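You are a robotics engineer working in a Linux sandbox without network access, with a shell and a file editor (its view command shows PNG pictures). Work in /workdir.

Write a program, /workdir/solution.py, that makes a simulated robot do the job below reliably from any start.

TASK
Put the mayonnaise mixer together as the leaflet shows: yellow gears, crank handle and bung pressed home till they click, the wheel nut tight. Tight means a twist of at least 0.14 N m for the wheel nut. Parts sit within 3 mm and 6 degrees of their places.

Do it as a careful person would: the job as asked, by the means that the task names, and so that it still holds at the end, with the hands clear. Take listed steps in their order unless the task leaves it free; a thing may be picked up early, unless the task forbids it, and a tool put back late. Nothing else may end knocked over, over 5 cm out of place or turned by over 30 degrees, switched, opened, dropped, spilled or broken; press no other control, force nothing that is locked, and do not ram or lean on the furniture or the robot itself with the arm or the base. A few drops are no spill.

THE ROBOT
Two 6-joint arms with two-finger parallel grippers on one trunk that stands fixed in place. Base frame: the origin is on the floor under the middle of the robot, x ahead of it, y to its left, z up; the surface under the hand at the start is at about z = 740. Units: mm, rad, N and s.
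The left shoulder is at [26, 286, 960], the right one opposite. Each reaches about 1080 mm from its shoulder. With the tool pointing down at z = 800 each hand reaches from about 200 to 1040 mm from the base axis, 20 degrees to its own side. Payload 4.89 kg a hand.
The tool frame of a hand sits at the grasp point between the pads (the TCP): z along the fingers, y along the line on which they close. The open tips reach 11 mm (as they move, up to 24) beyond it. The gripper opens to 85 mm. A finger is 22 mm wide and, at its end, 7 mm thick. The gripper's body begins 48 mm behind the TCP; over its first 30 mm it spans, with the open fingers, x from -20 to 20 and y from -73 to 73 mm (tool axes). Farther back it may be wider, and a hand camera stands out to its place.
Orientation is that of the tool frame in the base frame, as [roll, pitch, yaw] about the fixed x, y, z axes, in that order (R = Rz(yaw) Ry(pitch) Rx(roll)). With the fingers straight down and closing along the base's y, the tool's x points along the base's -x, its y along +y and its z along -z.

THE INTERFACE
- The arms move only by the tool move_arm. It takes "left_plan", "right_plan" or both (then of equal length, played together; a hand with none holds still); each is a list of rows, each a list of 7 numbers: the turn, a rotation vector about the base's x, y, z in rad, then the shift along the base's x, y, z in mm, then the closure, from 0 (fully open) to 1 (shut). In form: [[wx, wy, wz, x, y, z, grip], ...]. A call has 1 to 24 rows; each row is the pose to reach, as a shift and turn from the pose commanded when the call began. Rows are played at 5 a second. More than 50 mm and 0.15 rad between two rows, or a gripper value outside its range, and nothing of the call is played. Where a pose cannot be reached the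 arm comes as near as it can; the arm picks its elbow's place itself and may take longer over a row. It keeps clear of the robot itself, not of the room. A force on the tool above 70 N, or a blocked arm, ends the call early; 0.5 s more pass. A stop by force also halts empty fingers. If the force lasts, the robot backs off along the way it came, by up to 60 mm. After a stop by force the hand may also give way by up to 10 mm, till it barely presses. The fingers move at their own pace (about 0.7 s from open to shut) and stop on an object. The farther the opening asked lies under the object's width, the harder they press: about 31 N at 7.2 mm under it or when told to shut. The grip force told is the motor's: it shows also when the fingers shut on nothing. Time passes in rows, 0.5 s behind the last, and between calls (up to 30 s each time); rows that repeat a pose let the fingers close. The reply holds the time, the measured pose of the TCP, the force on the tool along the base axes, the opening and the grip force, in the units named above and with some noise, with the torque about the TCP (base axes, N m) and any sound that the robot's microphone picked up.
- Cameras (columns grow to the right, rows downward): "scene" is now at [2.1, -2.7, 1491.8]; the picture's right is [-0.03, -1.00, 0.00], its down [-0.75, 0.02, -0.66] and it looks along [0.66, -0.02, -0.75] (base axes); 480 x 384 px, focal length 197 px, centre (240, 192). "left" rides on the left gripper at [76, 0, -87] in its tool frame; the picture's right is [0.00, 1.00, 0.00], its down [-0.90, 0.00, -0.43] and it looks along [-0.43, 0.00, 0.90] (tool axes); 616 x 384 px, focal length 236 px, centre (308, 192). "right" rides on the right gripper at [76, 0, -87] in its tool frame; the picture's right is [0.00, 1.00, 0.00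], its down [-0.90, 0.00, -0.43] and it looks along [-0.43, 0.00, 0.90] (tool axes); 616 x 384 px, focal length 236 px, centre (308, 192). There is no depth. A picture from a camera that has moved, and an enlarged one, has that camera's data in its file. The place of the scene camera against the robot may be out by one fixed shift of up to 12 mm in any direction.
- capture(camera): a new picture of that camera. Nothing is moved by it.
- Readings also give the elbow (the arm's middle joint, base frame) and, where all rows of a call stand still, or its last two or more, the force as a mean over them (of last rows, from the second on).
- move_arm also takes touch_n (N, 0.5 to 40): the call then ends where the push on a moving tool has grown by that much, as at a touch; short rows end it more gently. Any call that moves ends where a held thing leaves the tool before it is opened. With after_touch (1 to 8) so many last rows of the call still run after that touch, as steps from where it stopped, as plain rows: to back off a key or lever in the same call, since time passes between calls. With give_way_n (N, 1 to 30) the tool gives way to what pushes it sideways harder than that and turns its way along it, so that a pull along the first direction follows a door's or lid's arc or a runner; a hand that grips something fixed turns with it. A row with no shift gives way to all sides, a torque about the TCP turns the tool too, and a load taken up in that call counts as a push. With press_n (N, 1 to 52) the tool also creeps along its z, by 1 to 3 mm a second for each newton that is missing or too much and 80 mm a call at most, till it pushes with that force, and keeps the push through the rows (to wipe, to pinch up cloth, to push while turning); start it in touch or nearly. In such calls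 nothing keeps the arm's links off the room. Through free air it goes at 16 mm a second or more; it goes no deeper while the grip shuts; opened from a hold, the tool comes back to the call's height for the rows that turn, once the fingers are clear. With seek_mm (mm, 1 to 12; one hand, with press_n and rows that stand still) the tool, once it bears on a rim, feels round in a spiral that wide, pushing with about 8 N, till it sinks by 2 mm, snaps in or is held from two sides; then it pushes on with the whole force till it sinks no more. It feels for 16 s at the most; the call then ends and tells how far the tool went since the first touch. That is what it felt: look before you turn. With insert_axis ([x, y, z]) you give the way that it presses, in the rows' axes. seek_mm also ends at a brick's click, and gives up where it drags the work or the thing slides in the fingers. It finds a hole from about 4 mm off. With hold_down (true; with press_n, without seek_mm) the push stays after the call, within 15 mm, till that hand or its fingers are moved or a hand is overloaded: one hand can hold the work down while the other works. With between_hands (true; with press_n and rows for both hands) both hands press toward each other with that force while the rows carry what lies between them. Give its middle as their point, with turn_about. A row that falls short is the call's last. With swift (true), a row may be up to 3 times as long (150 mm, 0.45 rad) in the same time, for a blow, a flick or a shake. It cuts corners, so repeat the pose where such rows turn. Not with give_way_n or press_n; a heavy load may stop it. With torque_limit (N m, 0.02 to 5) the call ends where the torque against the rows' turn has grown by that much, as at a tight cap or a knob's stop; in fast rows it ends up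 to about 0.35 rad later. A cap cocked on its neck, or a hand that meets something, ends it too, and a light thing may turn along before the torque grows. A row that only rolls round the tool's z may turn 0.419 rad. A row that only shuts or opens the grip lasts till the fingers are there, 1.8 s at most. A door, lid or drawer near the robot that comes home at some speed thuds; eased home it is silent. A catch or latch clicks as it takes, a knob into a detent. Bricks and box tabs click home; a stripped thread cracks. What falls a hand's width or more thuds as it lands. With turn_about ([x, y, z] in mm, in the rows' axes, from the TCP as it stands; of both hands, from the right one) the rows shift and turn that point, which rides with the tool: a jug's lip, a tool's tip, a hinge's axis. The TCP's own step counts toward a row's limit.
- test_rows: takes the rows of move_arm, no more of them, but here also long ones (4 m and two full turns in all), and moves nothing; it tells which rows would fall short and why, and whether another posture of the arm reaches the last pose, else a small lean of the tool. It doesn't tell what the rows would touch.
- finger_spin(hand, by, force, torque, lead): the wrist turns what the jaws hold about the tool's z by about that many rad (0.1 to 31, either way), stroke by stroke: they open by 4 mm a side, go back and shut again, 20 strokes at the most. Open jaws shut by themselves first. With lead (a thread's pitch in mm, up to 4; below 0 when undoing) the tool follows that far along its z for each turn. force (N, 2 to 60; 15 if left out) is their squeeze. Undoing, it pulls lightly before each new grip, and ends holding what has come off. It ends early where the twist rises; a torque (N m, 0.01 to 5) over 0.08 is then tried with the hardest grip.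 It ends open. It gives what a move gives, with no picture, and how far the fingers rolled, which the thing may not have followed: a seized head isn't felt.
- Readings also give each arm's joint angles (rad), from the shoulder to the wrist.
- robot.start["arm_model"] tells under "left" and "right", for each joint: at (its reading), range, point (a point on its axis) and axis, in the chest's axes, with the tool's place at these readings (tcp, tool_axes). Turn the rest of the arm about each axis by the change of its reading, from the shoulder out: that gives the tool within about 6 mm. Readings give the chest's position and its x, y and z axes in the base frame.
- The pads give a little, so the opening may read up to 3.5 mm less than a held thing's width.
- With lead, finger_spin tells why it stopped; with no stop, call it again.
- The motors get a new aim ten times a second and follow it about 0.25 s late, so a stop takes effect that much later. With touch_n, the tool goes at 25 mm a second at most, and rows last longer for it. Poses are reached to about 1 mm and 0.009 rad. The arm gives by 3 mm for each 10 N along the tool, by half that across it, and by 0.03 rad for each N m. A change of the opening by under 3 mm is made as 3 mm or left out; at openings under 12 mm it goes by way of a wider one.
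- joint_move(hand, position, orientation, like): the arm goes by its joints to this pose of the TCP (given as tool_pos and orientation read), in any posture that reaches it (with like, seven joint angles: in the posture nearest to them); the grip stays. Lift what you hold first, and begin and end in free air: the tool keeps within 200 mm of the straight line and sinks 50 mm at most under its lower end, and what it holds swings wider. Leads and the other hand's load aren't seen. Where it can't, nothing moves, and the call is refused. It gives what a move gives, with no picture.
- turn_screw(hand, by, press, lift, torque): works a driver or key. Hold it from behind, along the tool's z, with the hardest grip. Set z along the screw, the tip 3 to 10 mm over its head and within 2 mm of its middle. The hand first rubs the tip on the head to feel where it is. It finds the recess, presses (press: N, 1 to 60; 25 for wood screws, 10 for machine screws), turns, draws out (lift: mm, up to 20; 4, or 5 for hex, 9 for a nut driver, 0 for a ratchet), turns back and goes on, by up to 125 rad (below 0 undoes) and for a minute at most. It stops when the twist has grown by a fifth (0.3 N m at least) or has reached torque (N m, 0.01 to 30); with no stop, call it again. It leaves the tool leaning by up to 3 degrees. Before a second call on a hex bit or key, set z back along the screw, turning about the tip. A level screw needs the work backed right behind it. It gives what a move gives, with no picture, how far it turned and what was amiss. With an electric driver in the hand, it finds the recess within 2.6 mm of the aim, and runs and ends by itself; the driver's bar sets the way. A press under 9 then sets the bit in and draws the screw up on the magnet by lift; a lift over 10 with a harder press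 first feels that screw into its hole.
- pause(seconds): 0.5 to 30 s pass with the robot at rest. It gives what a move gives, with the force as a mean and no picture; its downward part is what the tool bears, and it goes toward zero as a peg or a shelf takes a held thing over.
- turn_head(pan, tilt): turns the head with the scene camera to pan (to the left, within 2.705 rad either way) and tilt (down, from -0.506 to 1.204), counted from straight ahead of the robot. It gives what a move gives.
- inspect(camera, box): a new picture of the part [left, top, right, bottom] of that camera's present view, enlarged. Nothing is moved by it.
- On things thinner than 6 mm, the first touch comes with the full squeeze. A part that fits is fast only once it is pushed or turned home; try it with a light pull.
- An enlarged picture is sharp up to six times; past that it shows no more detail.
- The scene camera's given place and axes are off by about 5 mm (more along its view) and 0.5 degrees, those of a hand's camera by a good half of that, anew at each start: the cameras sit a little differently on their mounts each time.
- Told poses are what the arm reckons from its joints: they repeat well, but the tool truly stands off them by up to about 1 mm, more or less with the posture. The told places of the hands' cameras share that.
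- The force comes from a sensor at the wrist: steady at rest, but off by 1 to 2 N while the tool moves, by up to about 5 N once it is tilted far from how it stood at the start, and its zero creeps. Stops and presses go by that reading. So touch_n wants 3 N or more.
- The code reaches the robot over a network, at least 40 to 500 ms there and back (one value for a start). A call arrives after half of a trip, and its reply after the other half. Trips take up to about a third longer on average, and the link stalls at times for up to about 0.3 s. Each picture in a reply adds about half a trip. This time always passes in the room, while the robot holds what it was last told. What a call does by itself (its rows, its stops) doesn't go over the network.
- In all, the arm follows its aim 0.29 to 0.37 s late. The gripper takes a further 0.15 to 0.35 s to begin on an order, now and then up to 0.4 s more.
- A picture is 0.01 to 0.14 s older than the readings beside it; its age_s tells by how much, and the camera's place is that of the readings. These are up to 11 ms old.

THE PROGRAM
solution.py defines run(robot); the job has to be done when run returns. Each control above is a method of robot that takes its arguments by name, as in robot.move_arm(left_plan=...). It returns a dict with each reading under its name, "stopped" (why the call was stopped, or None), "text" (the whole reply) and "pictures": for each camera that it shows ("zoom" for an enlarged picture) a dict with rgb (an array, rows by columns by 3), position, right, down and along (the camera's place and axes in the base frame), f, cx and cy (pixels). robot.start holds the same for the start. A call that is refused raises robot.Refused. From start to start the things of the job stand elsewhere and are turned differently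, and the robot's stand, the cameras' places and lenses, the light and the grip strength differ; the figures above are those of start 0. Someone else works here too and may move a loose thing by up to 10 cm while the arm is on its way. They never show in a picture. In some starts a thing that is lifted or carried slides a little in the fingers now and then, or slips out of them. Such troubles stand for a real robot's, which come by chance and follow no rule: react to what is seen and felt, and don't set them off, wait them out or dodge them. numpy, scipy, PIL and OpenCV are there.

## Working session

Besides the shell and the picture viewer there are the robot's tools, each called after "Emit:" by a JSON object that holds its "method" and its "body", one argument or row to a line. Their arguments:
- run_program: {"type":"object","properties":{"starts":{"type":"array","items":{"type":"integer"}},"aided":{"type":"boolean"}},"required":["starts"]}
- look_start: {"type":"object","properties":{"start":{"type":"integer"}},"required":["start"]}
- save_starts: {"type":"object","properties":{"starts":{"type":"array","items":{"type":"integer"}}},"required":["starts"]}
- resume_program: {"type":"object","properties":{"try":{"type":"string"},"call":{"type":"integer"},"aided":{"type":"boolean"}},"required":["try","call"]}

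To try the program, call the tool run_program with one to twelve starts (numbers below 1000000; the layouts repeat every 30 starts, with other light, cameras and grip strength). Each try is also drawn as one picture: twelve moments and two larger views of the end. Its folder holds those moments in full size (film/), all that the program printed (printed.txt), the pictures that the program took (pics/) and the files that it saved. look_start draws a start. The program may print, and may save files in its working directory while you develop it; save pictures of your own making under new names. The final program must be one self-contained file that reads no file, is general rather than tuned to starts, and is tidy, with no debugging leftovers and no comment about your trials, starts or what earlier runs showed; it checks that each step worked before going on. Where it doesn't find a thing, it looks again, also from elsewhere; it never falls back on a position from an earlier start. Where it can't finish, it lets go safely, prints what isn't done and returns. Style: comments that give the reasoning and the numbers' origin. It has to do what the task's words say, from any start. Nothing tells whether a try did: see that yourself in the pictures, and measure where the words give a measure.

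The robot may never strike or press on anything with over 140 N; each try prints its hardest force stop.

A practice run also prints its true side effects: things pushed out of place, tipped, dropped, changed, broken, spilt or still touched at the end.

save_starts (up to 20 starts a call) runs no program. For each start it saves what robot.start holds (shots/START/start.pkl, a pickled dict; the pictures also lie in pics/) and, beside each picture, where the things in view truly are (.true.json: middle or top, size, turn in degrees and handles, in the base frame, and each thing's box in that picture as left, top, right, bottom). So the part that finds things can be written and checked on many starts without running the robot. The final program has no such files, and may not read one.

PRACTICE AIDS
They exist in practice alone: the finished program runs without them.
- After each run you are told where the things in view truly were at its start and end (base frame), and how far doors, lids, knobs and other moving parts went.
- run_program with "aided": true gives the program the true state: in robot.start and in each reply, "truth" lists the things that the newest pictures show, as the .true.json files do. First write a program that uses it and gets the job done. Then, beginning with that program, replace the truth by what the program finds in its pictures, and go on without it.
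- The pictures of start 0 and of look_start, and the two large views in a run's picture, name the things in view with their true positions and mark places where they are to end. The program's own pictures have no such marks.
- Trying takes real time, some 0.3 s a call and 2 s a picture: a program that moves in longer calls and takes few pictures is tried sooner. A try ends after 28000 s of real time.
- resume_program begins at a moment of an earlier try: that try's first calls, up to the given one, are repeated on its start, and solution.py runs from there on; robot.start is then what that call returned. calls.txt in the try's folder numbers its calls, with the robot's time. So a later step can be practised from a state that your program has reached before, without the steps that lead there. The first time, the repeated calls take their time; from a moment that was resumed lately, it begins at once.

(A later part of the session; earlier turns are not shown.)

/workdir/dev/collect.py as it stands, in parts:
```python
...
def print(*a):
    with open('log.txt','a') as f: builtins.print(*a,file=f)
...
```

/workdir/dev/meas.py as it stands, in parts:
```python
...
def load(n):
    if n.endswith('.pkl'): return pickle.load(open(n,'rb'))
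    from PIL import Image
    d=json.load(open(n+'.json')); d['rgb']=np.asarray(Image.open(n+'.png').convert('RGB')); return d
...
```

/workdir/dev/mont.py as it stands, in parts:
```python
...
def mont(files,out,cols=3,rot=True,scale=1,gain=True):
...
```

Emit:
{"method": "run_program", "body": {
  "starts": [7,8,9,10,11,12,13,14,30,31,32,33],
  "aided": true
}}

```text
start 7: the program ran to its end; ended at 313 s after 257 calls; force stops 0; side effects: none; picture: runs/010_start7/film.png
truly, at the start (base frame, mm): mixer jar middle [567.0, 58.0, 786.0], turned 155.0 degrees; mixer beater middle [486.0, 381.0, 795.0], turned -80.0 degrees; mixer beater middle [502.0, 283.0, 795.0], turned -80.0 degrees; mixer lid middle [653.0, 349.0, 768.0], turned -80.0 degrees; crank wheel middle [603.0, -222.0, 755.0], turned -92.0 degrees; oil dripper middle [713.0, -216.0, 775.0], turned -92.0 degrees; dripper needle middle [711.0, -286.0, 784.0], turned -92.0 degrees; small gear middle [498.0, -218.0, 755.0], turned -92.0 degrees; small gear middle [494.0, -318.0, 755.0], turned -92.0 degrees; wheel nut middle [600.0, -302.0, 751.0], turned -92.0 degrees; crank handle middle [598.0, -362.0, 760.0], turned -92.0 degrees; gear tray middle [606.0, -282.0, 753.0], turned -92.0 degrees; whisk tray middle [594.0, 339.0, 751.0], turned -80.0 degrees; mixer leaflet middle [893.0, -15.0, 873.0], turned -89.0 degrees
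truly, at the end (base frame, mm): mixer jar middle [567.0, 58.0, 786.0], turned 155.0 degrees; mixer beater middle [598.0, 44.0, 807.0], turned -108.0 degrees; mixer beater middle [559.0, 62.0, 807.0], turned -105.0 degrees; mixer lid middle [567.0, 58.0, 850.0], turned 155.0 degrees; crank wheel middle [514.0, 83.0, 853.0], turned 155.0 degrees; oil dripper middle [605.0, 10.0, 859.0], turned -92.0 degrees; dripper needle middle [604.0, 10.0, 874.0], turned -92.0 degrees; small gear middle [598.0, 44.0, 854.0], turned -95.0 degrees; small gear middle [559.0, 61.0, 854.0], turned -92.0 degrees; wheel nut middle [514.0, 83.0, 877.0], turned -92.0 degrees; crank handle middle [493.0, 93.0, 870.0], turned -117.0 degrees; lid bung middle [629.0, 61.0, 844.0], turned -64.0 degrees; whisk tray middle [594.0, 339.0, 751.0], turned -80.0 degrees; mixer leaflet middle [893.0, -15.0, 873.0], turned -89.0 degrees; gear tray middle [606.0, -282.0, 753.0], turned -92.0 degrees

start 8: the program ran to its end; ended at 320 s after 251 calls; force stops 0; side effects: none; picture: runs/010_start8/film.png
truly, at the start (base frame, mm): mixer jar middle [643.0, 109.0, 786.0], turned -42.0 degrees; mixer beater middle [542.0, 496.0, 795.0], turned -92.0 degrees; mixer beater middle [538.0, 396.0, 795.0], turned -92.0 degrees; mixer lid middle [700.0, 430.0, 768.0], turned -92.0 degrees; crank wheel middle [593.0, -122.0, 755.0], turned -92.0 degrees; oil dripper middle [703.0, -116.0, 775.0], turned -92.0 degrees; dripper needle middle [701.0, -186.0, 784.0], turned -92.0 degrees; small gear middle [488.0, -118.0, 755.0], turned -92.0 degrees; small gear middle [484.0, -218.0, 755.0], turned -92.0 degrees; wheel nut middle [590.0, -202.0, 751.0], turned -92.0 degrees;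 crank handle middle [588.0, -262.0, 760.0], turned -92.0 degrees; lid bung middle [698.0, -256.0, 758.0], turned -92.0 degrees; gear tray middle [596.0, -182.0, 753.0], turned -92.0 degrees; whisk tray middle [640.0, 432.0, 751.0], turned -92.0 degrees; mixer leaflet middle [888.0, 52.0, 873.0], turned -88.0 degrees
truly, at the end (base frame, mm): mixer jar middle [643.0, 109.0, 786.0], turned -42.0 degrees; mixer beater middle [617.0, 132.0, 807.0], turned -147.0 degrees; mixer beater middle [649.0, 104.0, 807.0], turned -132.0 degrees; mixer lid middle [643.0, 110.0, 850.0], turned -42.0 degrees; crank wheel middle [686.0, 70.0, 853.0], turned -35.0 degrees; oil dripper middle [763.0, 206.0, 771.0], turned -79.0 degrees; dripper needle middle [628.0, 175.0, 849.0], turned -107.0 degrees; small gear middle [617.0, 132.0, 854.0], turned -106.0 degrees; small gear middle [649.0, 104.0, 854.0], turned -90.0 degrees; wheel nut middle [686.0, 70.0, 877.0], turned -110.0 degrees; crank handle middle [705.0, 57.0, 870.0], turned -129.0 degrees; lid bung middle [583.0, 126.0, 844.0], turned -81.0 degrees; whisk tray middle [640.0, 432.0, 751.0], turned -92.0 degrees; mixer leaflet middle [888.0, 52.0, 873.0], turned -88.0 degrees; gear tray middle [596.0, -182.0, 753.0], turned -92.0 degrees

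start 9: the program ran to its end; ended at 377 s after 251 calls; force stops 0; side effects: none; picture: runs/010_start9/film.png
truly, at the start (base frame, mm): mixer jar middle [585.0, 46.0, 786.0], turned 72.0 degrees; mixer beater middle [559.0, 477.0, 795.0], turned -85.0 degrees; mixer beater middle [567.0, 378.0, 795.0], turned -85.0 degrees; mixer lid middle [723.0, 430.0, 768.0], turned -85.0 degrees; crank wheel middle [623.0, -232.0, 755.0], turned -93.0 degrees; oil dripper middle [733.0, -228.0, 775.0], turned -93.0 degrees; dripper needle middle [729.0, -298.0, 784.0], turned -93.0 degrees; small gear middle [518.0, -225.0, 755.0], turned -93.0 degrees; small gear middle [512.0, -325.0, 755.0], turned -93.0 degrees; wheel nut middle [618.0, -311.0, 751.0], turned -93.0 degrees; crank handle middle [615.0, -371.0, 760.0], turned -93.0 degrees; lid bung middle [725.0, -368.0, 758.0], turned -93.0 degrees; gear tray middle [624.0, -292.0, 753.0], turned -93.0 degrees; whisk tray middle [664.0, 426.0, 751.0], turned -85.0 degrees; mixer leaflet middle [877.0, 64.0, 873.0], turned -89.0 degrees
truly, at the end (base frame, mm): mixer jar middle [585.0, 46.0, 786.0], turned 72.0 degrees; mixer beater middle [575.0, 14.0, 807.0], turned -101.0 degrees; mixer beater middle [587.0, 54.0, 808.0], turned -103.0 degrees; mixer lid middle [585.0, 46.0, 850.0], turned 72.0 degrees; crank wheel middle [603.0, 102.0, 853.0], turned 71.0 degrees; oil dripper middle [542.0, 3.0, 859.0], turned -98.0 degrees; dripper needle middle [542.0, 3.0, 874.0], turned -94.0 degrees; small gear middle [575.0, 15.0, 854.0], turned -94.0 degrees; small gear middle [587.0, 56.0, 860.0], turned -93.0 degrees; wheel nut middle [603.0, 103.0, 877.0], turned -94.0 degrees; crank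 handle middle [610.0, 124.0, 870.0], turned -22.0 degrees; lid bung middle [595.0, -15.0, 844.0], turned -156.0 degrees; whisk tray middle [664.0, 426.0, 751.0], turned -85.0 degrees; mixer leaflet middle [877.0, 64.0, 873.0], turned -89.0 degrees; gear tray middle [624.0, -292.0, 753.0], turned -93.0 degrees

start 10: the program ran to its end; ended at 331 s after 251 calls; force stops 0; side effects: none; picture: runs/010_start10/film.png
truly, at the start (base frame, mm): mixer jar middle [615.0, -2.0, 786.0], turned -118.0 degrees; mixer beater middle [488.0, 434.0, 795.0], turned -84.0 degrees; mixer beater middle [498.0, 334.0, 795.0], turned -84.0 degrees; mixer lid middle [653.0, 390.0, 768.0], turned -84.0 degrees; crank wheel middle [605.0, -184.0, 755.0], turned -90.0 degrees; oil dripper middle [715.0, -173.0, 775.0], turned -89.0 degrees; dripper needle middle [716.0, -243.0, 784.0], turned -90.0 degrees; small gear middle [500.0, -185.0, 755.0], turned -90.0 degrees; small gear middle [501.0, -285.0, 755.0], turned -90.0 degrees; wheel nut middle [606.0, -264.0, 751.0], turned -90.0 degrees; crank handle middle [607.0, -324.0, 760.0], turned -90.0 degrees; lid bung middle [717.0, -313.0, 758.0], turned -90.0 degrees; gear tray middle [611.0, -244.0, 753.0], turned -90.0 degrees; whisk tray middle [593.0, 384.0, 751.0], turned -84.0 degrees; mixer leaflet middle [899.0, 74.0, 873.0], turned -89.0 degrees
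truly, at the end (base frame, mm): mixer jar middle [615.0, -2.0, 786.0], turned -118.0 degrees; mixer beater middle [632.0, 28.0, 807.0], turned -109.0 degrees; mixer beater middle [612.0, -9.0, 807.0], turned -109.0 degrees; mixer lid middle [615.0, -2.0, 850.0], turned -118.0 degrees; crank wheel middle [587.0, -53.0, 853.0], turned -115.0 degrees; oil dripper middle [666.0, 33.0, 859.0], turned -90.0 degrees; dripper needle middle [666.0, 33.0, 874.0], turned -89.0 degrees; small gear middle [632.0, 28.0, 854.0], turned -86.0 degrees; small gear middle [612.0, -9.0, 854.0], turned -87.0 degrees; wheel nut middle [587.0, -54.0, 877.0], turned -90.0 degrees; crank handle middle [577.0, -74.0, 870.0], turned -25.0 degrees; lid bung middle [616.0, 60.0, 844.0], turned -154.0 degrees; mixer leaflet middle [899.0, 74.0, 873.0], turned -89.0 degrees; whisk tray middle [593.0, 384.0, 751.0], turned -84.0 degrees; gear tray middle [611.0, -244.0, 753.0], turned -90.0 degrees

start 11: the program ran to its end; ended at 329 s after 251 calls; force stops 0; side effects: none; picture: runs/010_start11/film.png
truly, at the start (base frame, mm): mixer jar middle [695.0, 38.0, 786.0], turned -157.0 degrees; mixer beater middle [594.0, 399.0, 795.0], turned -94.0 degrees; mixer beater middle [588.0, 299.0, 795.0], turned -94.0 degrees; mixer lid middle [750.0, 329.0, 768.0], turned -94.0 degrees; crank wheel middle [721.0, -329.0, 755.0], turned -92.0 degrees; oil dripper middle [831.0, -323.0, 775.0], turned -92.0 degrees; dripper needle middle [829.0, -393.0, 784.0], turned -92.0 degrees; small gear middle [616.0, -326.0, 755.0], turned -92.0 degrees; small gear middle [613.0, -426.0, 755.0], turned -92.0 degrees; wheel nut middle [718.0, -409.0, 751.0], turned -92.0 degrees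; crank handle middle [716.0, -469.0, 760.0], turned -92.0 degrees; lid bung middle [827.0, -463.0, 758.0], turned -92.0 degrees; gear tray middle [724.0, -389.0, 753.0], turned -92.0 degrees; whisk tray middle [690.0, 333.0, 751.0], turned -94.0 degrees
truly, at the end (base frame, mm): mixer jar middle [695.0, 38.0, 786.0], turned -157.0 degrees; mixer beater middle [726.0, 51.0, 807.0], turned -71.0 degrees; mixer beater middle [688.0, 34.0, 807.0], turned -70.0 degrees; mixer lid middle [696.0, 38.0, 850.0], turned -157.0 degrees; crank wheel middle [642.0, 14.0, 853.0], turned -158.0 degrees; oil dripper middle [757.0, 34.0, 859.0], turned -92.0 degrees; dripper needle middle [756.0, 34.0, 874.0], turned -92.0 degrees; small gear middle [726.0, 51.0, 854.0], turned -92.0 degrees; small gear middle [687.0, 34.0, 860.0], turned -91.0 degrees; wheel nut middle [641.0, 14.0, 877.0], turned -92.0 degrees; crank handle middle [620.0, 6.0, 870.0], turned -70.0 degrees; lid bung middle [735.0, 85.0, 844.0], turned -16.0 degrees; mixer leaflet middle [934.0, -28.0, 873.0], turned -91.0 degrees; whisk tray middle [690.0, 333.0, 751.0], turned -94.0 degrees

start 12: the program ran to its end; ended at 309 s after 251 calls; force stops 0; side effects: none; picture: runs/010_start12/film.png
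truly, at the start (base frame, mm): mixer jar middle [694.0, 20.0, 786.0], turned -172.0 degrees; mixer beater middle [562.0, 349.0, 795.0], turned -92.0 degrees; mixer beater middle [558.0, 249.0, 795.0], turned -92.0 degrees; mixer lid middle [719.0, 282.0, 768.0], turned -92.0 degrees; crank wheel middle [689.0, -231.0, 755.0], turned -92.0 degrees; oil dripper middle [799.0, -224.0, 775.0], turned -92.0 degrees; dripper needle middle [797.0, -294.0, 784.0], turned -92.0 degrees; small gear middle [584.0, -227.0, 755.0], turned -92.0 degrees; small gear middle [580.0, -327.0, 755.0], turned -92.0 degrees; wheel nut middle [686.0, -311.0, 751.0], turned -92.0 degrees; crank handle middle [684.0, -371.0, 760.0], turned -92.0 degrees; lid bung middle [794.0, -364.0, 758.0], turned -92.0 degrees; gear tray middle [692.0, -291.0, 753.0], turned -92.0 degrees; whisk tray middle [659.0, 285.0, 751.0], turned -92.0 degrees
truly, at the end (base frame, mm): mixer jar middle [695.0, 20.0, 786.0], turned -172.0 degrees; mixer beater middle [728.0, 25.0, 807.0], turned -81.0 degrees; mixer beater middle [687.0, 19.0, 807.0], turned -77.0 degrees; mixer lid middle [695.0, 20.0, 850.0], turned -172.0 degrees; crank wheel middle [637.0, 12.0, 853.0], turned -173.0 degrees; oil dripper middle [753.0, 0.0, 859.0], turned -92.0 degrees; dripper needle middle [753.0, 0.0, 874.0], turned -92.0 degrees; small gear middle [728.0, 25.0, 854.0], turned -89.0 degrees; small gear middle [687.0, 19.0, 854.0], turned -85.0 degrees; wheel nut middle [637.0, 12.0, 877.0], turned -92.0 degrees; crank handle middle [614.0, 10.0, 871.0], turned -83.0 degrees; lid bung middle [746.0, 56.0, 844.0], turned -31.0 degrees; mixer leaflet middle [937.0, 53.0, 873.0], turned -90.0 degrees; whisk tray middle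 [659.0, 285.0, 751.0], turned -92.0 degrees; gear tray middle [692.0, -291.0, 753.0], turned -92.0 degrees

start 13: the program ran to its end; ended at 310 s after 257 calls; force stops 0; side effects: none; picture: runs/010_start13/film.png
truly, at the start (base frame, mm): mixer jar middle [753.0, -32.0, 786.0], turned 35.0 degrees; mixer beater middle [610.0, 368.0, 795.0], turned -101.0 degrees; mixer beater middle [591.0, 270.0, 795.0], turned -101.0 degrees; mixer lid middle [756.0, 279.0, 768.0], turned -101.0 degrees; crank wheel middle [707.0, -304.0, 755.0], turned -93.0 degrees; oil dripper middle [818.0, -300.0, 775.0], turned -93.0 degrees; dripper needle middle [814.0, -370.0, 784.0], turned -93.0 degrees; small gear middle [602.0, -298.0, 755.0], turned -93.0 degrees; small gear middle [597.0, -398.0, 755.0], turned -93.0 degrees; wheel nut middle [703.0, -384.0, 751.0], turned -93.0 degrees; crank handle middle [700.0, -444.0, 760.0], turned -93.0 degrees; lid bung middle [810.0, -440.0, 758.0], turned -93.0 degrees; whisk tray middle [697.0, 290.0, 751.0], turned -101.0 degrees; gear tray middle [709.0, -364.0, 753.0], turned -93.0 degrees; mixer leaflet middle [994.0, -41.0, 873.0], turned -90.0 degrees
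truly, at the end (base frame, mm): mixer jar middle [753.0, -32.0, 786.0], turned 35.0 degrees; mixer beater middle [725.0, -51.0, 807.0], turned -60.0 degrees; mixer beater middle [760.0, -27.0, 807.0], turned -66.0 degrees; mixer lid middle [754.0, -32.0, 850.0], turned 35.0 degrees; crank wheel middle [802.0, 2.0, 859.0], turned 33.0 degrees; oil dripper middle [755.0, 67.0, 755.0], turned 80.0 degrees; dripper needle middle [702.0, -38.0, 849.0], turned -98.0 degrees; small gear middle [725.0, -51.0, 854.0], turned -87.0 degrees; small gear middle [761.0, -27.0, 854.0], turned -93.0 degrees; wheel nut middle [802.0, 2.0, 877.0], turned -93.0 degrees; crank handle middle [823.0, 15.0, 875.0], turned -55.0 degrees; lid bung middle [724.0, -86.0, 844.0], turned -5.0 degrees; whisk tray middle [697.0, 290.0, 751.0], turned -101.0 degrees; mixer leaflet middle [994.0, -41.0, 873.0], turned -90.0 degrees; gear tray middle [709.0, -364.0, 753.0], turned -93.0 degrees

start 14: the program ran to its end; ended at 386 s after 257 calls; force stops 0; side effects: none; picture: runs/010_start14/film.png
truly, at the start (base frame, mm): mixer jar middle [637.0, 47.0, 786.0], turned 24.0 degrees; mixer beater middle [549.0, 458.0, 795.0], turned -104.0 degrees; mixer beater middle [524.0, 361.0, 795.0], turned -104.0 degrees; mixer lid middle [688.0, 360.0, 768.0], turned -104.0 degrees; crank wheel middle [591.0, -205.0, 755.0], turned -83.0 degrees; oil dripper middle [699.0, -181.0, 775.0], turned -83.0 degrees; dripper needle middle [708.0, -251.0, 784.0], turned -83.0 degrees; small gear middle [487.0, -218.0, 755.0], turned -83.0 degrees; small gear middle [499.0, -317.0, 755.0], turned -83.0 degrees; wheel nut middle [601.0, -284.0, 751.0], turned -83.0 degrees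; crank handle middle [608.0, -344.0, 760.0], turned -83.0 degrees; lid bung middle [716.0, -320.0, 758.0], turned -83.0 degrees; whisk tray middle [630.0, 375.0, 751.0], turned -104.0 degrees; gear tray middle [603.0, -264.0, 753.0], turned -83.0 degrees; mixer leaflet middle [888.0, -7.0, 873.0], turned -90.0 degrees
truly, at the end (base frame, mm): mixer jar middle [637.0, 47.0, 786.0], turned 24.0 degrees; mixer beater middle [606.0, 33.0, 807.0], turned -80.0 degrees; mixer beater middle [644.0, 50.0, 807.0], turned -86.0 degrees; mixer lid middle [637.0, 47.0, 850.0], turned 24.0 degrees; crank wheel middle [691.0, 72.0, 853.0], turned 23.0 degrees; oil dripper middle [575.0, 50.0, 859.0], turned -82.0 degrees; dripper needle middle [575.0, 50.0, 874.0], turned -83.0 degrees; small gear middle [606.0, 33.0, 854.0], turned -82.0 degrees; small gear middle [644.0, 50.0, 854.0], turned -88.0 degrees; wheel nut middle [691.0, 71.0, 877.0], turned -82.0 degrees; crank handle middle [712.0, 81.0, 870.0], turned -60.0 degrees; lid bung middle [598.0, -1.0, 844.0], turned -5.0 degrees; whisk tray middle [630.0, 375.0, 751.0], turned -104.0 degrees; mixer leaflet middle [888.0, -7.0, 873.0], turned -90.0 degrees; gear tray middle [603.0, -264.0, 753.0], turned -83.0 degrees

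start 30: the program ran to its end; ended at 366 s after 251 calls; force stops 0; side effects: none; picture: runs/010_start30/film.png
truly, at the start (base frame, mm): mixer jar middle [685.0, -4.0, 786.0], turned 97.0 degrees; mixer beater middle [554.0, 364.0, 795.0], turned -85.0 degrees; mixer beater middle [563.0, 264.0, 795.0], turned -85.0 degrees; mixer lid middle [719.0, 318.0, 768.0], turned -85.0 degrees; crank wheel middle [636.0, -280.0, 755.0], turned -82.0 degrees; oil dripper middle [743.0, -255.0, 775.0], turned -82.0 degrees; dripper needle middle [753.0, -324.0, 784.0], turned -82.0 degrees; small gear middle [532.0, -295.0, 755.0], turned -82.0 degrees; small gear middle [546.0, -394.0, 755.0], turned -82.0 degrees; wheel nut middle [647.0, -360.0, 751.0], turned -82.0 degrees; crank handle middle [655.0, -419.0, 760.0], turned -82.0 degrees; lid bung middle [763.0, -394.0, 758.0], turned -82.0 degrees; whisk tray middle [659.0, 313.0, 751.0], turned -85.0 degrees; gear tray middle [649.0, -339.0, 753.0], turned -82.0 degrees
truly, at the end (base frame, mm): mixer jar middle [685.0, -4.0, 786.0], turned 97.0 degrees; mixer beater middle [690.0, -38.0, 807.0], turned -78.0 degrees; mixer beater middle [684.0, 4.0, 807.0], turned -77.0 degrees; mixer lid middle [685.0, -4.0, 850.0], turned 97.0 degrees; crank wheel middle [677.0, 54.0, 853.0], turned 98.0 degrees; oil dripper middle [664.0, -62.0, 859.0], turned -81.0 degrees; dripper needle middle [664.0, -62.0, 874.0], turned -82.0 degrees; small gear middle [690.0, -38.0, 854.0], turned -81.0 degrees; small gear middle [685.0, 3.0, 855.0], turned -73.0 degrees; wheel nut middle [677.0, 55.0, 877.0], turned -81.0 degrees; crank handle middle [674.0, 77.0, 870.0], turned -165.0 degrees; lid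 bung middle [720.0, -55.0, 844.0], turned -112.0 degrees; whisk tray middle [659.0, 313.0, 751.0], turned -85.0 degrees; mixer leaflet middle [937.0, -47.0, 873.0], turned -90.0 degrees; gear tray middle [649.0, -339.0, 753.0], turned -82.0 degrees

start 31: the program ran to its end; ended at 321 s after 251 calls; force stops 0; side effects: none; picture: runs/010_start31/film.png
truly, at the start (base frame, mm): mixer jar middle [722.0, -90.0, 786.0], turned 30.0 degrees; mixer beater middle [658.0, 387.0, 795.0], turned -99.0 degrees; mixer beater middle [642.0, 288.0, 795.0], turned -99.0 degrees; mixer lid middle [806.0, 303.0, 768.0], turned -99.0 degrees; crank wheel middle [690.0, -283.0, 755.0], turned -86.0 degrees; oil dripper middle [799.0, -265.0, 775.0], turned -86.0 degrees; dripper needle middle [804.0, -335.0, 784.0], turned -86.0 degrees; small gear middle [585.0, -290.0, 755.0], turned -86.0 degrees; small gear middle [592.0, -390.0, 755.0], turned -86.0 degrees; wheel nut middle [695.0, -363.0, 751.0], turned -86.0 degrees; crank handle middle [699.0, -423.0, 760.0], turned -86.0 degrees; lid bung middle [809.0, -405.0, 758.0], turned -86.0 degrees; gear tray middle [699.0, -342.0, 753.0], turned -86.0 degrees; whisk tray middle [747.0, 312.0, 751.0], turned -99.0 degrees
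truly, at the end (base frame, mm): mixer jar middle [722.0, -90.0, 786.0], turned 30.0 degrees; mixer beater middle [693.0, -107.0, 807.0], turned -67.0 degrees; mixer beater middle [729.0, -86.0, 807.0], turned -69.0 degrees; mixer lid middle [722.0, -90.0, 850.0], turned 30.0 degrees; crank wheel middle [773.0, -61.0, 853.0], turned 30.0 degrees; oil dripper middle [660.0, -93.0, 859.0], turned -77.0 degrees; dripper needle middle [660.0, -93.0, 874.0], turned -86.0 degrees; small gear middle [693.0, -107.0, 854.0], turned -84.0 degrees; small gear middle [729.0, -86.0, 854.0], turned -80.0 degrees; wheel nut middle [773.0, -61.0, 877.0], turned -82.0 degrees; crank handle middle [793.0, -49.0, 870.0], turned -56.0 degrees; lid bung middle [688.0, -142.0, 844.0], turned -3.0 degrees; whisk tray middle [747.0, 312.0, 751.0], turned -99.0 degrees; gear tray middle [699.0, -342.0, 753.0], turned -86.0 degrees; mixer leaflet middle [993.0, -75.0, 873.0], turned -90.0 degrees

start 32: the program ran to its end; ended at 314 s after 251 calls; force stops 0; side effects: none; picture: runs/010_start32/film.png
truly, at the start (base frame, mm): mixer jar middle [721.0, -15.0, 786.0], turned -26.0 degrees; mixer beater middle [554.0, 378.0, 795.0], turned -91.0 degrees; mixer beater middle [552.0, 278.0, 795.0], turned -91.0 degrees; mixer lid middle [713.0, 314.0, 768.0], turned -91.0 degrees; crank wheel middle [636.0, -224.0, 755.0], turned -90.0 degrees; oil dripper middle [746.0, -213.0, 775.0], turned -90.0 degrees; dripper needle middle [746.0, -283.0, 784.0], turned -90.0 degrees; small gear middle [531.0, -224.0, 755.0], turned -90.0 degrees; small gear middle [531.0, -324.0, 755.0], turned -90.0 degrees; wheel nut middle [636.0, -304.0, 751.0], turned -90.0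 degrees; crank handle middle [637.0, -364.0, 760.0], turned -90.0 degrees; lid bung middle [747.0, -353.0, 758.0], turned -90.0 degrees; gear tray middle [641.0, -284.0, 753.0], turned -90.0 degrees; whisk tray middle [653.0, 315.0, 751.0], turned -91.0 degrees
truly, at the end (base frame, mm): mixer jar middle [721.0, -14.0, 786.0], turned -26.0 degrees; mixer beater middle [691.0, 0.0, 807.0], turned -117.0 degrees; mixer beater middle [729.0, -18.0, 807.0], turned -113.0 degrees; mixer lid middle [721.0, -15.0, 850.0], turned -26.0 degrees; crank wheel middle [774.0, -40.0, 853.0], turned -28.0 degrees; oil dripper middle [684.0, 36.0, 859.0], turned -94.0 degrees; dripper needle middle [684.0, 36.0, 874.0], turned -89.0 degrees; small gear middle [691.0, 0.0, 854.0], turned -89.0 degrees; small gear middle [730.0, -18.0, 859.0], turned -87.0 degrees; wheel nut middle [774.0, -40.0, 877.0], turned -90.0 degrees; crank handle middle [794.0, -51.0, 870.0], turned -116.0 degrees; lid bung middle [659.0, -16.0, 844.0], turned -62.0 degrees; mixer leaflet middle [948.0, -8.0, 873.0], turned -89.0 degrees; whisk tray middle [653.0, 315.0, 751.0], turned -91.0 degrees; gear tray middle [641.0, -284.0, 753.0], turned -90.0 degrees

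start 33: the program ran to its end; ended at 368 s after 251 calls; force stops 0; side effects: none; picture: runs/010_start33/film.png
truly, at the start (base frame, mm): mixer jar middle [633.0, -15.0, 786.0], turned 121.0 degrees; mixer beater middle [602.0, 386.0, 795.0], turned -91.0 degrees; mixer beater middle [600.0, 286.0, 795.0], turned -91.0 degrees; mixer lid middle [761.0, 323.0, 768.0], turned -91.0 degrees; crank wheel middle [646.0, -274.0, 755.0], turned -92.0 degrees; oil dripper middle [757.0, -267.0, 775.0], turned -92.0 degrees; dripper needle middle [754.0, -337.0, 784.0], turned -92.0 degrees; small gear middle [541.0, -270.0, 755.0], turned -92.0 degrees; small gear middle [538.0, -370.0, 755.0], turned -92.0 degrees; wheel nut middle [644.0, -353.0, 751.0], turned -92.0 degrees; crank handle middle [642.0, -413.0, 760.0], turned -92.0 degrees; lid bung middle [752.0, -407.0, 758.0], turned -92.0 degrees; gear tray middle [650.0, -334.0, 753.0], turned -92.0 degrees; whisk tray middle [701.0, 324.0, 751.0], turned -91.0 degrees
truly, at the end (base frame, mm): mixer jar middle [633.0, -15.0, 786.0], turned 121.0 degrees; mixer beater middle [650.0, -44.0, 807.0], turned -61.0 degrees; mixer beater middle [629.0, -8.0, 807.0], turned -61.0 degrees; mixer lid middle [633.0, -15.0, 850.0], turned 121.0 degrees; crank wheel middle [603.0, 35.0, 853.0], turned 120.0 degrees; oil dripper middle [637.0, -77.0, 859.0], turned -92.0 degrees; dripper needle middle [638.0, -77.0, 874.0], turned -91.0 degrees; small gear middle [650.0, -44.0, 854.0], turned -92.0 degrees; small gear middle [629.0, -8.0, 854.0], turned -93.0 degrees; wheel nut middle [603.0, 36.0, 877.0], turned -92.0 degrees; crank handle middle [591.0, 55.0, 870.0], turned -151.0 degrees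; lid bung middle [685.0, -48.0, 844.0], turned -98.0 degrees; whisk tray middle [701.0, 324.0, 751.0], turned -91.0 degrees; mixer leaflet middle [935.0, -38.0, 873.0], turned -91.0 degrees; gear tray middle [650.0, -334.0, 753.0], turned -92.0 degrees
```

```bash
cd /workdir; for d in runs/010_*; do echo $d; grep -E "MOVED|SLID|LOST|result|Error|STOP" $d/log.txt | grep -v "changed by as much" | grep -v " 0.0 0$"| cut -c1-260; done
```

```text
runs/010_start10
runs/010_start11
  result small gear 4.0 5
runs/010_start12
  result crank handle 1.0 0
runs/010_start13
  result small gear -1.0 1
MOVED pre crank wheel [ 707. -304.  755.] [640.0, -359.0, 755.0] -89.0 0
  result crank wheel 4.0 4
  result crank handle 4.0 4
  result oil dripper -113.0 69
  result dripper needle -23.0 39
runs/010_start14
SLID over mixer beater [-0.58 -0.57 39.9   0.  ] [ 1.31 -0.61 39.2   0.  ]
MOVED pre mixer lid [688. 360. 768.] [629.0, 377.0, 768.0] -86.0 0
runs/010_start30
  result small gear 1.0 0
SLID over crank wheel [ 0.2  -0.79 22.5   0.  ] [-1.45 -0.03 22.9   1.  ]
SLID over crank handle [ 0.27  0.91 24.7   0.  ] [ 0.71 -0.61 25.71  1.  ]
runs/010_start31
SLID over mixer lid [-1.82 43.59 14.88  0.  ] [-2.19 44.03 18.25  1.  ]
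runs/010_start32
  result small gear 2.0 6
runs/010_start33
SLID over crank wheel [ 0.53 -0.61 22.4   0.  ] [-1.2   0.44 21.7   0.  ]
runs/010_start7
MOVED pre mixer lid [653. 349. 768.] [579.0, 329.0, 768.0] -76.0 0
runs/010_start8
SLID lifted mixer beater [ 0.42  0.59 40.6   0.  ] [ 0.5  -0.58 50.6   1.  ]
SLID over mixer beater [ 0.42  0.59 40.6   0.  ] [-0.24 -0.31 50.8   0.  ]
SLID over oil dripper [-0.05  0.34 38.9   0.  ] [ 1.9   0.45 39.7   6.  ]
  result oil dripper -88.0 180
  result dripper needle -22.0 38
runs/010_start9
  result small gear 3.0 6
SLID over lid bung [ 0.2  -0.06 24.8   0.  ] [ 0.59 -0.28 27.2   0.  ]
```

```bash
cd /workdir
cat > dev/data.py <<'E'
import pickle,glob,numpy as np,re,os
from PIL import Image
def run(d):
    M=pickle.load(open(d+'/meta.pkl','rb'))
    fs=[f for f in sorted(glob.glob(d+'/pics/*.png')) if not os.path.basename(f).startswith('000_')]
    assert len(fs)==len(M),(d,len(fs),len(M))
    for m,f in zip(M,fs): m['file']=f
    return M
def pic(m):
    p=dict(m['pic']); p['rgb']=np.asarray(Image.open(m['file']).convert('RGB')); return p
RUNS=sorted(glob.glob('/workdir/runs/009_*')+glob.glob('/workdir/runs/010_*'),key=lambda s:int(s.split('start')[1]))
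E
grep "put oil" runs/010_start13/log.txt runs/010_start8/log.txt | cut -c1-170
python3 - <<'E'
import sys;sys.path.insert(0,'dev')
from data import *;from mont import mont
fs=[]
for s,tags in((13,['over oil dripper','done oil dripper','wide crank wheel']),(8,['gripped oil dripper','over oil dripper','gripped mixer beater','lifted mixer beater']),(6,['gripped mixer lid','over mixer lid'])):
    M=run(glob.glob(f'runs/0*_start{s}')[0])
    for t in tags:
        ms=[m for m in M if m['tag']==t]
        if not ms: ms=[m for m in M if m['tag']=='pre crank wheel']
        m=ms[-1 if s==8 and 'beater' in t else 0]; fs.append(m['file'])
        if s==13: print(m['pose'][0],[x for x in m['truth'] if x['name'] in('oil dripper','mixer lid')])
mont(fs,'tmp/m.png',3,scale=.7)
E
```

```text
runs/010_start13/log.txt:put oil dripper t 283.3 [691.6, -40.6, 909.0] [-3.136, -0.005, -3.134] F [0.1, 0.0, 1.1] T [0.0, 0.01, 0.02] w 43.9 34.9 ["stopped in row 4 (righ
runs/010_start8/log.txt:put oil dripper t 290.4 [621.2, 166.5, 910.5] [-3.138, 0.0, -3.136] F [-0.3, 0.4, 1.2] T [-0.08, -0.03, 0.0] w 43.9 25.0 ["stopped in row 4 (right
[691.5 -40.8 915.9] [{'name': 'mixer lid', 'centre': [754.0, -32.0, 850.0], 'size': [152.0, 102.0, 48.0], 'yaw': 35.0, 'tilt': 0, 'foot_top_z': [826.0, 873.0]}, {'name': 'oil dripper', 'centre': [691.0, -42.0, 877.0], 'size': [44.0, 44.0, 62.0], 'yaw': -93.0, 'tilt': 1, 'foot_top_z': [846.0, 909.0]}]
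[691.4 -40.8 979.3] [{'name': 'mixer lid', 'centre': [754.0, -32.0, 850.0], 'size': [152.0, 102.0, 48.0], 'yaw': 35.0, 'tilt': 0, 'foot_top_z': [826.0, 873.0]}, {'name': 'oil dripper', 'centre': [755.0, 67.0, 755.0], 'size': [44.0, 44.0, 62.0], 'yaw': 80.0, 'tilt': 69, 'foot_top_z': [715.0, 795.0]}]
[ 706.8 -304.   777.6] [{'name': 'mixer lid', 'centre': [754.0, -32.0, 850.0], 'size': [152.0, 102.0, 48.0], 'yaw': 35.0, 'tilt': 0, 'foot_top_z': [826.0, 873.0]}, {'name': 'oil dripper', 'centre': [818.0, -300.0, 775.0], 'size': [44.0, 44.0, 62.0], 'yaw': -93.0, 'tilt': 0, 'foot_top_z': [744.0, 806.0]}]
```

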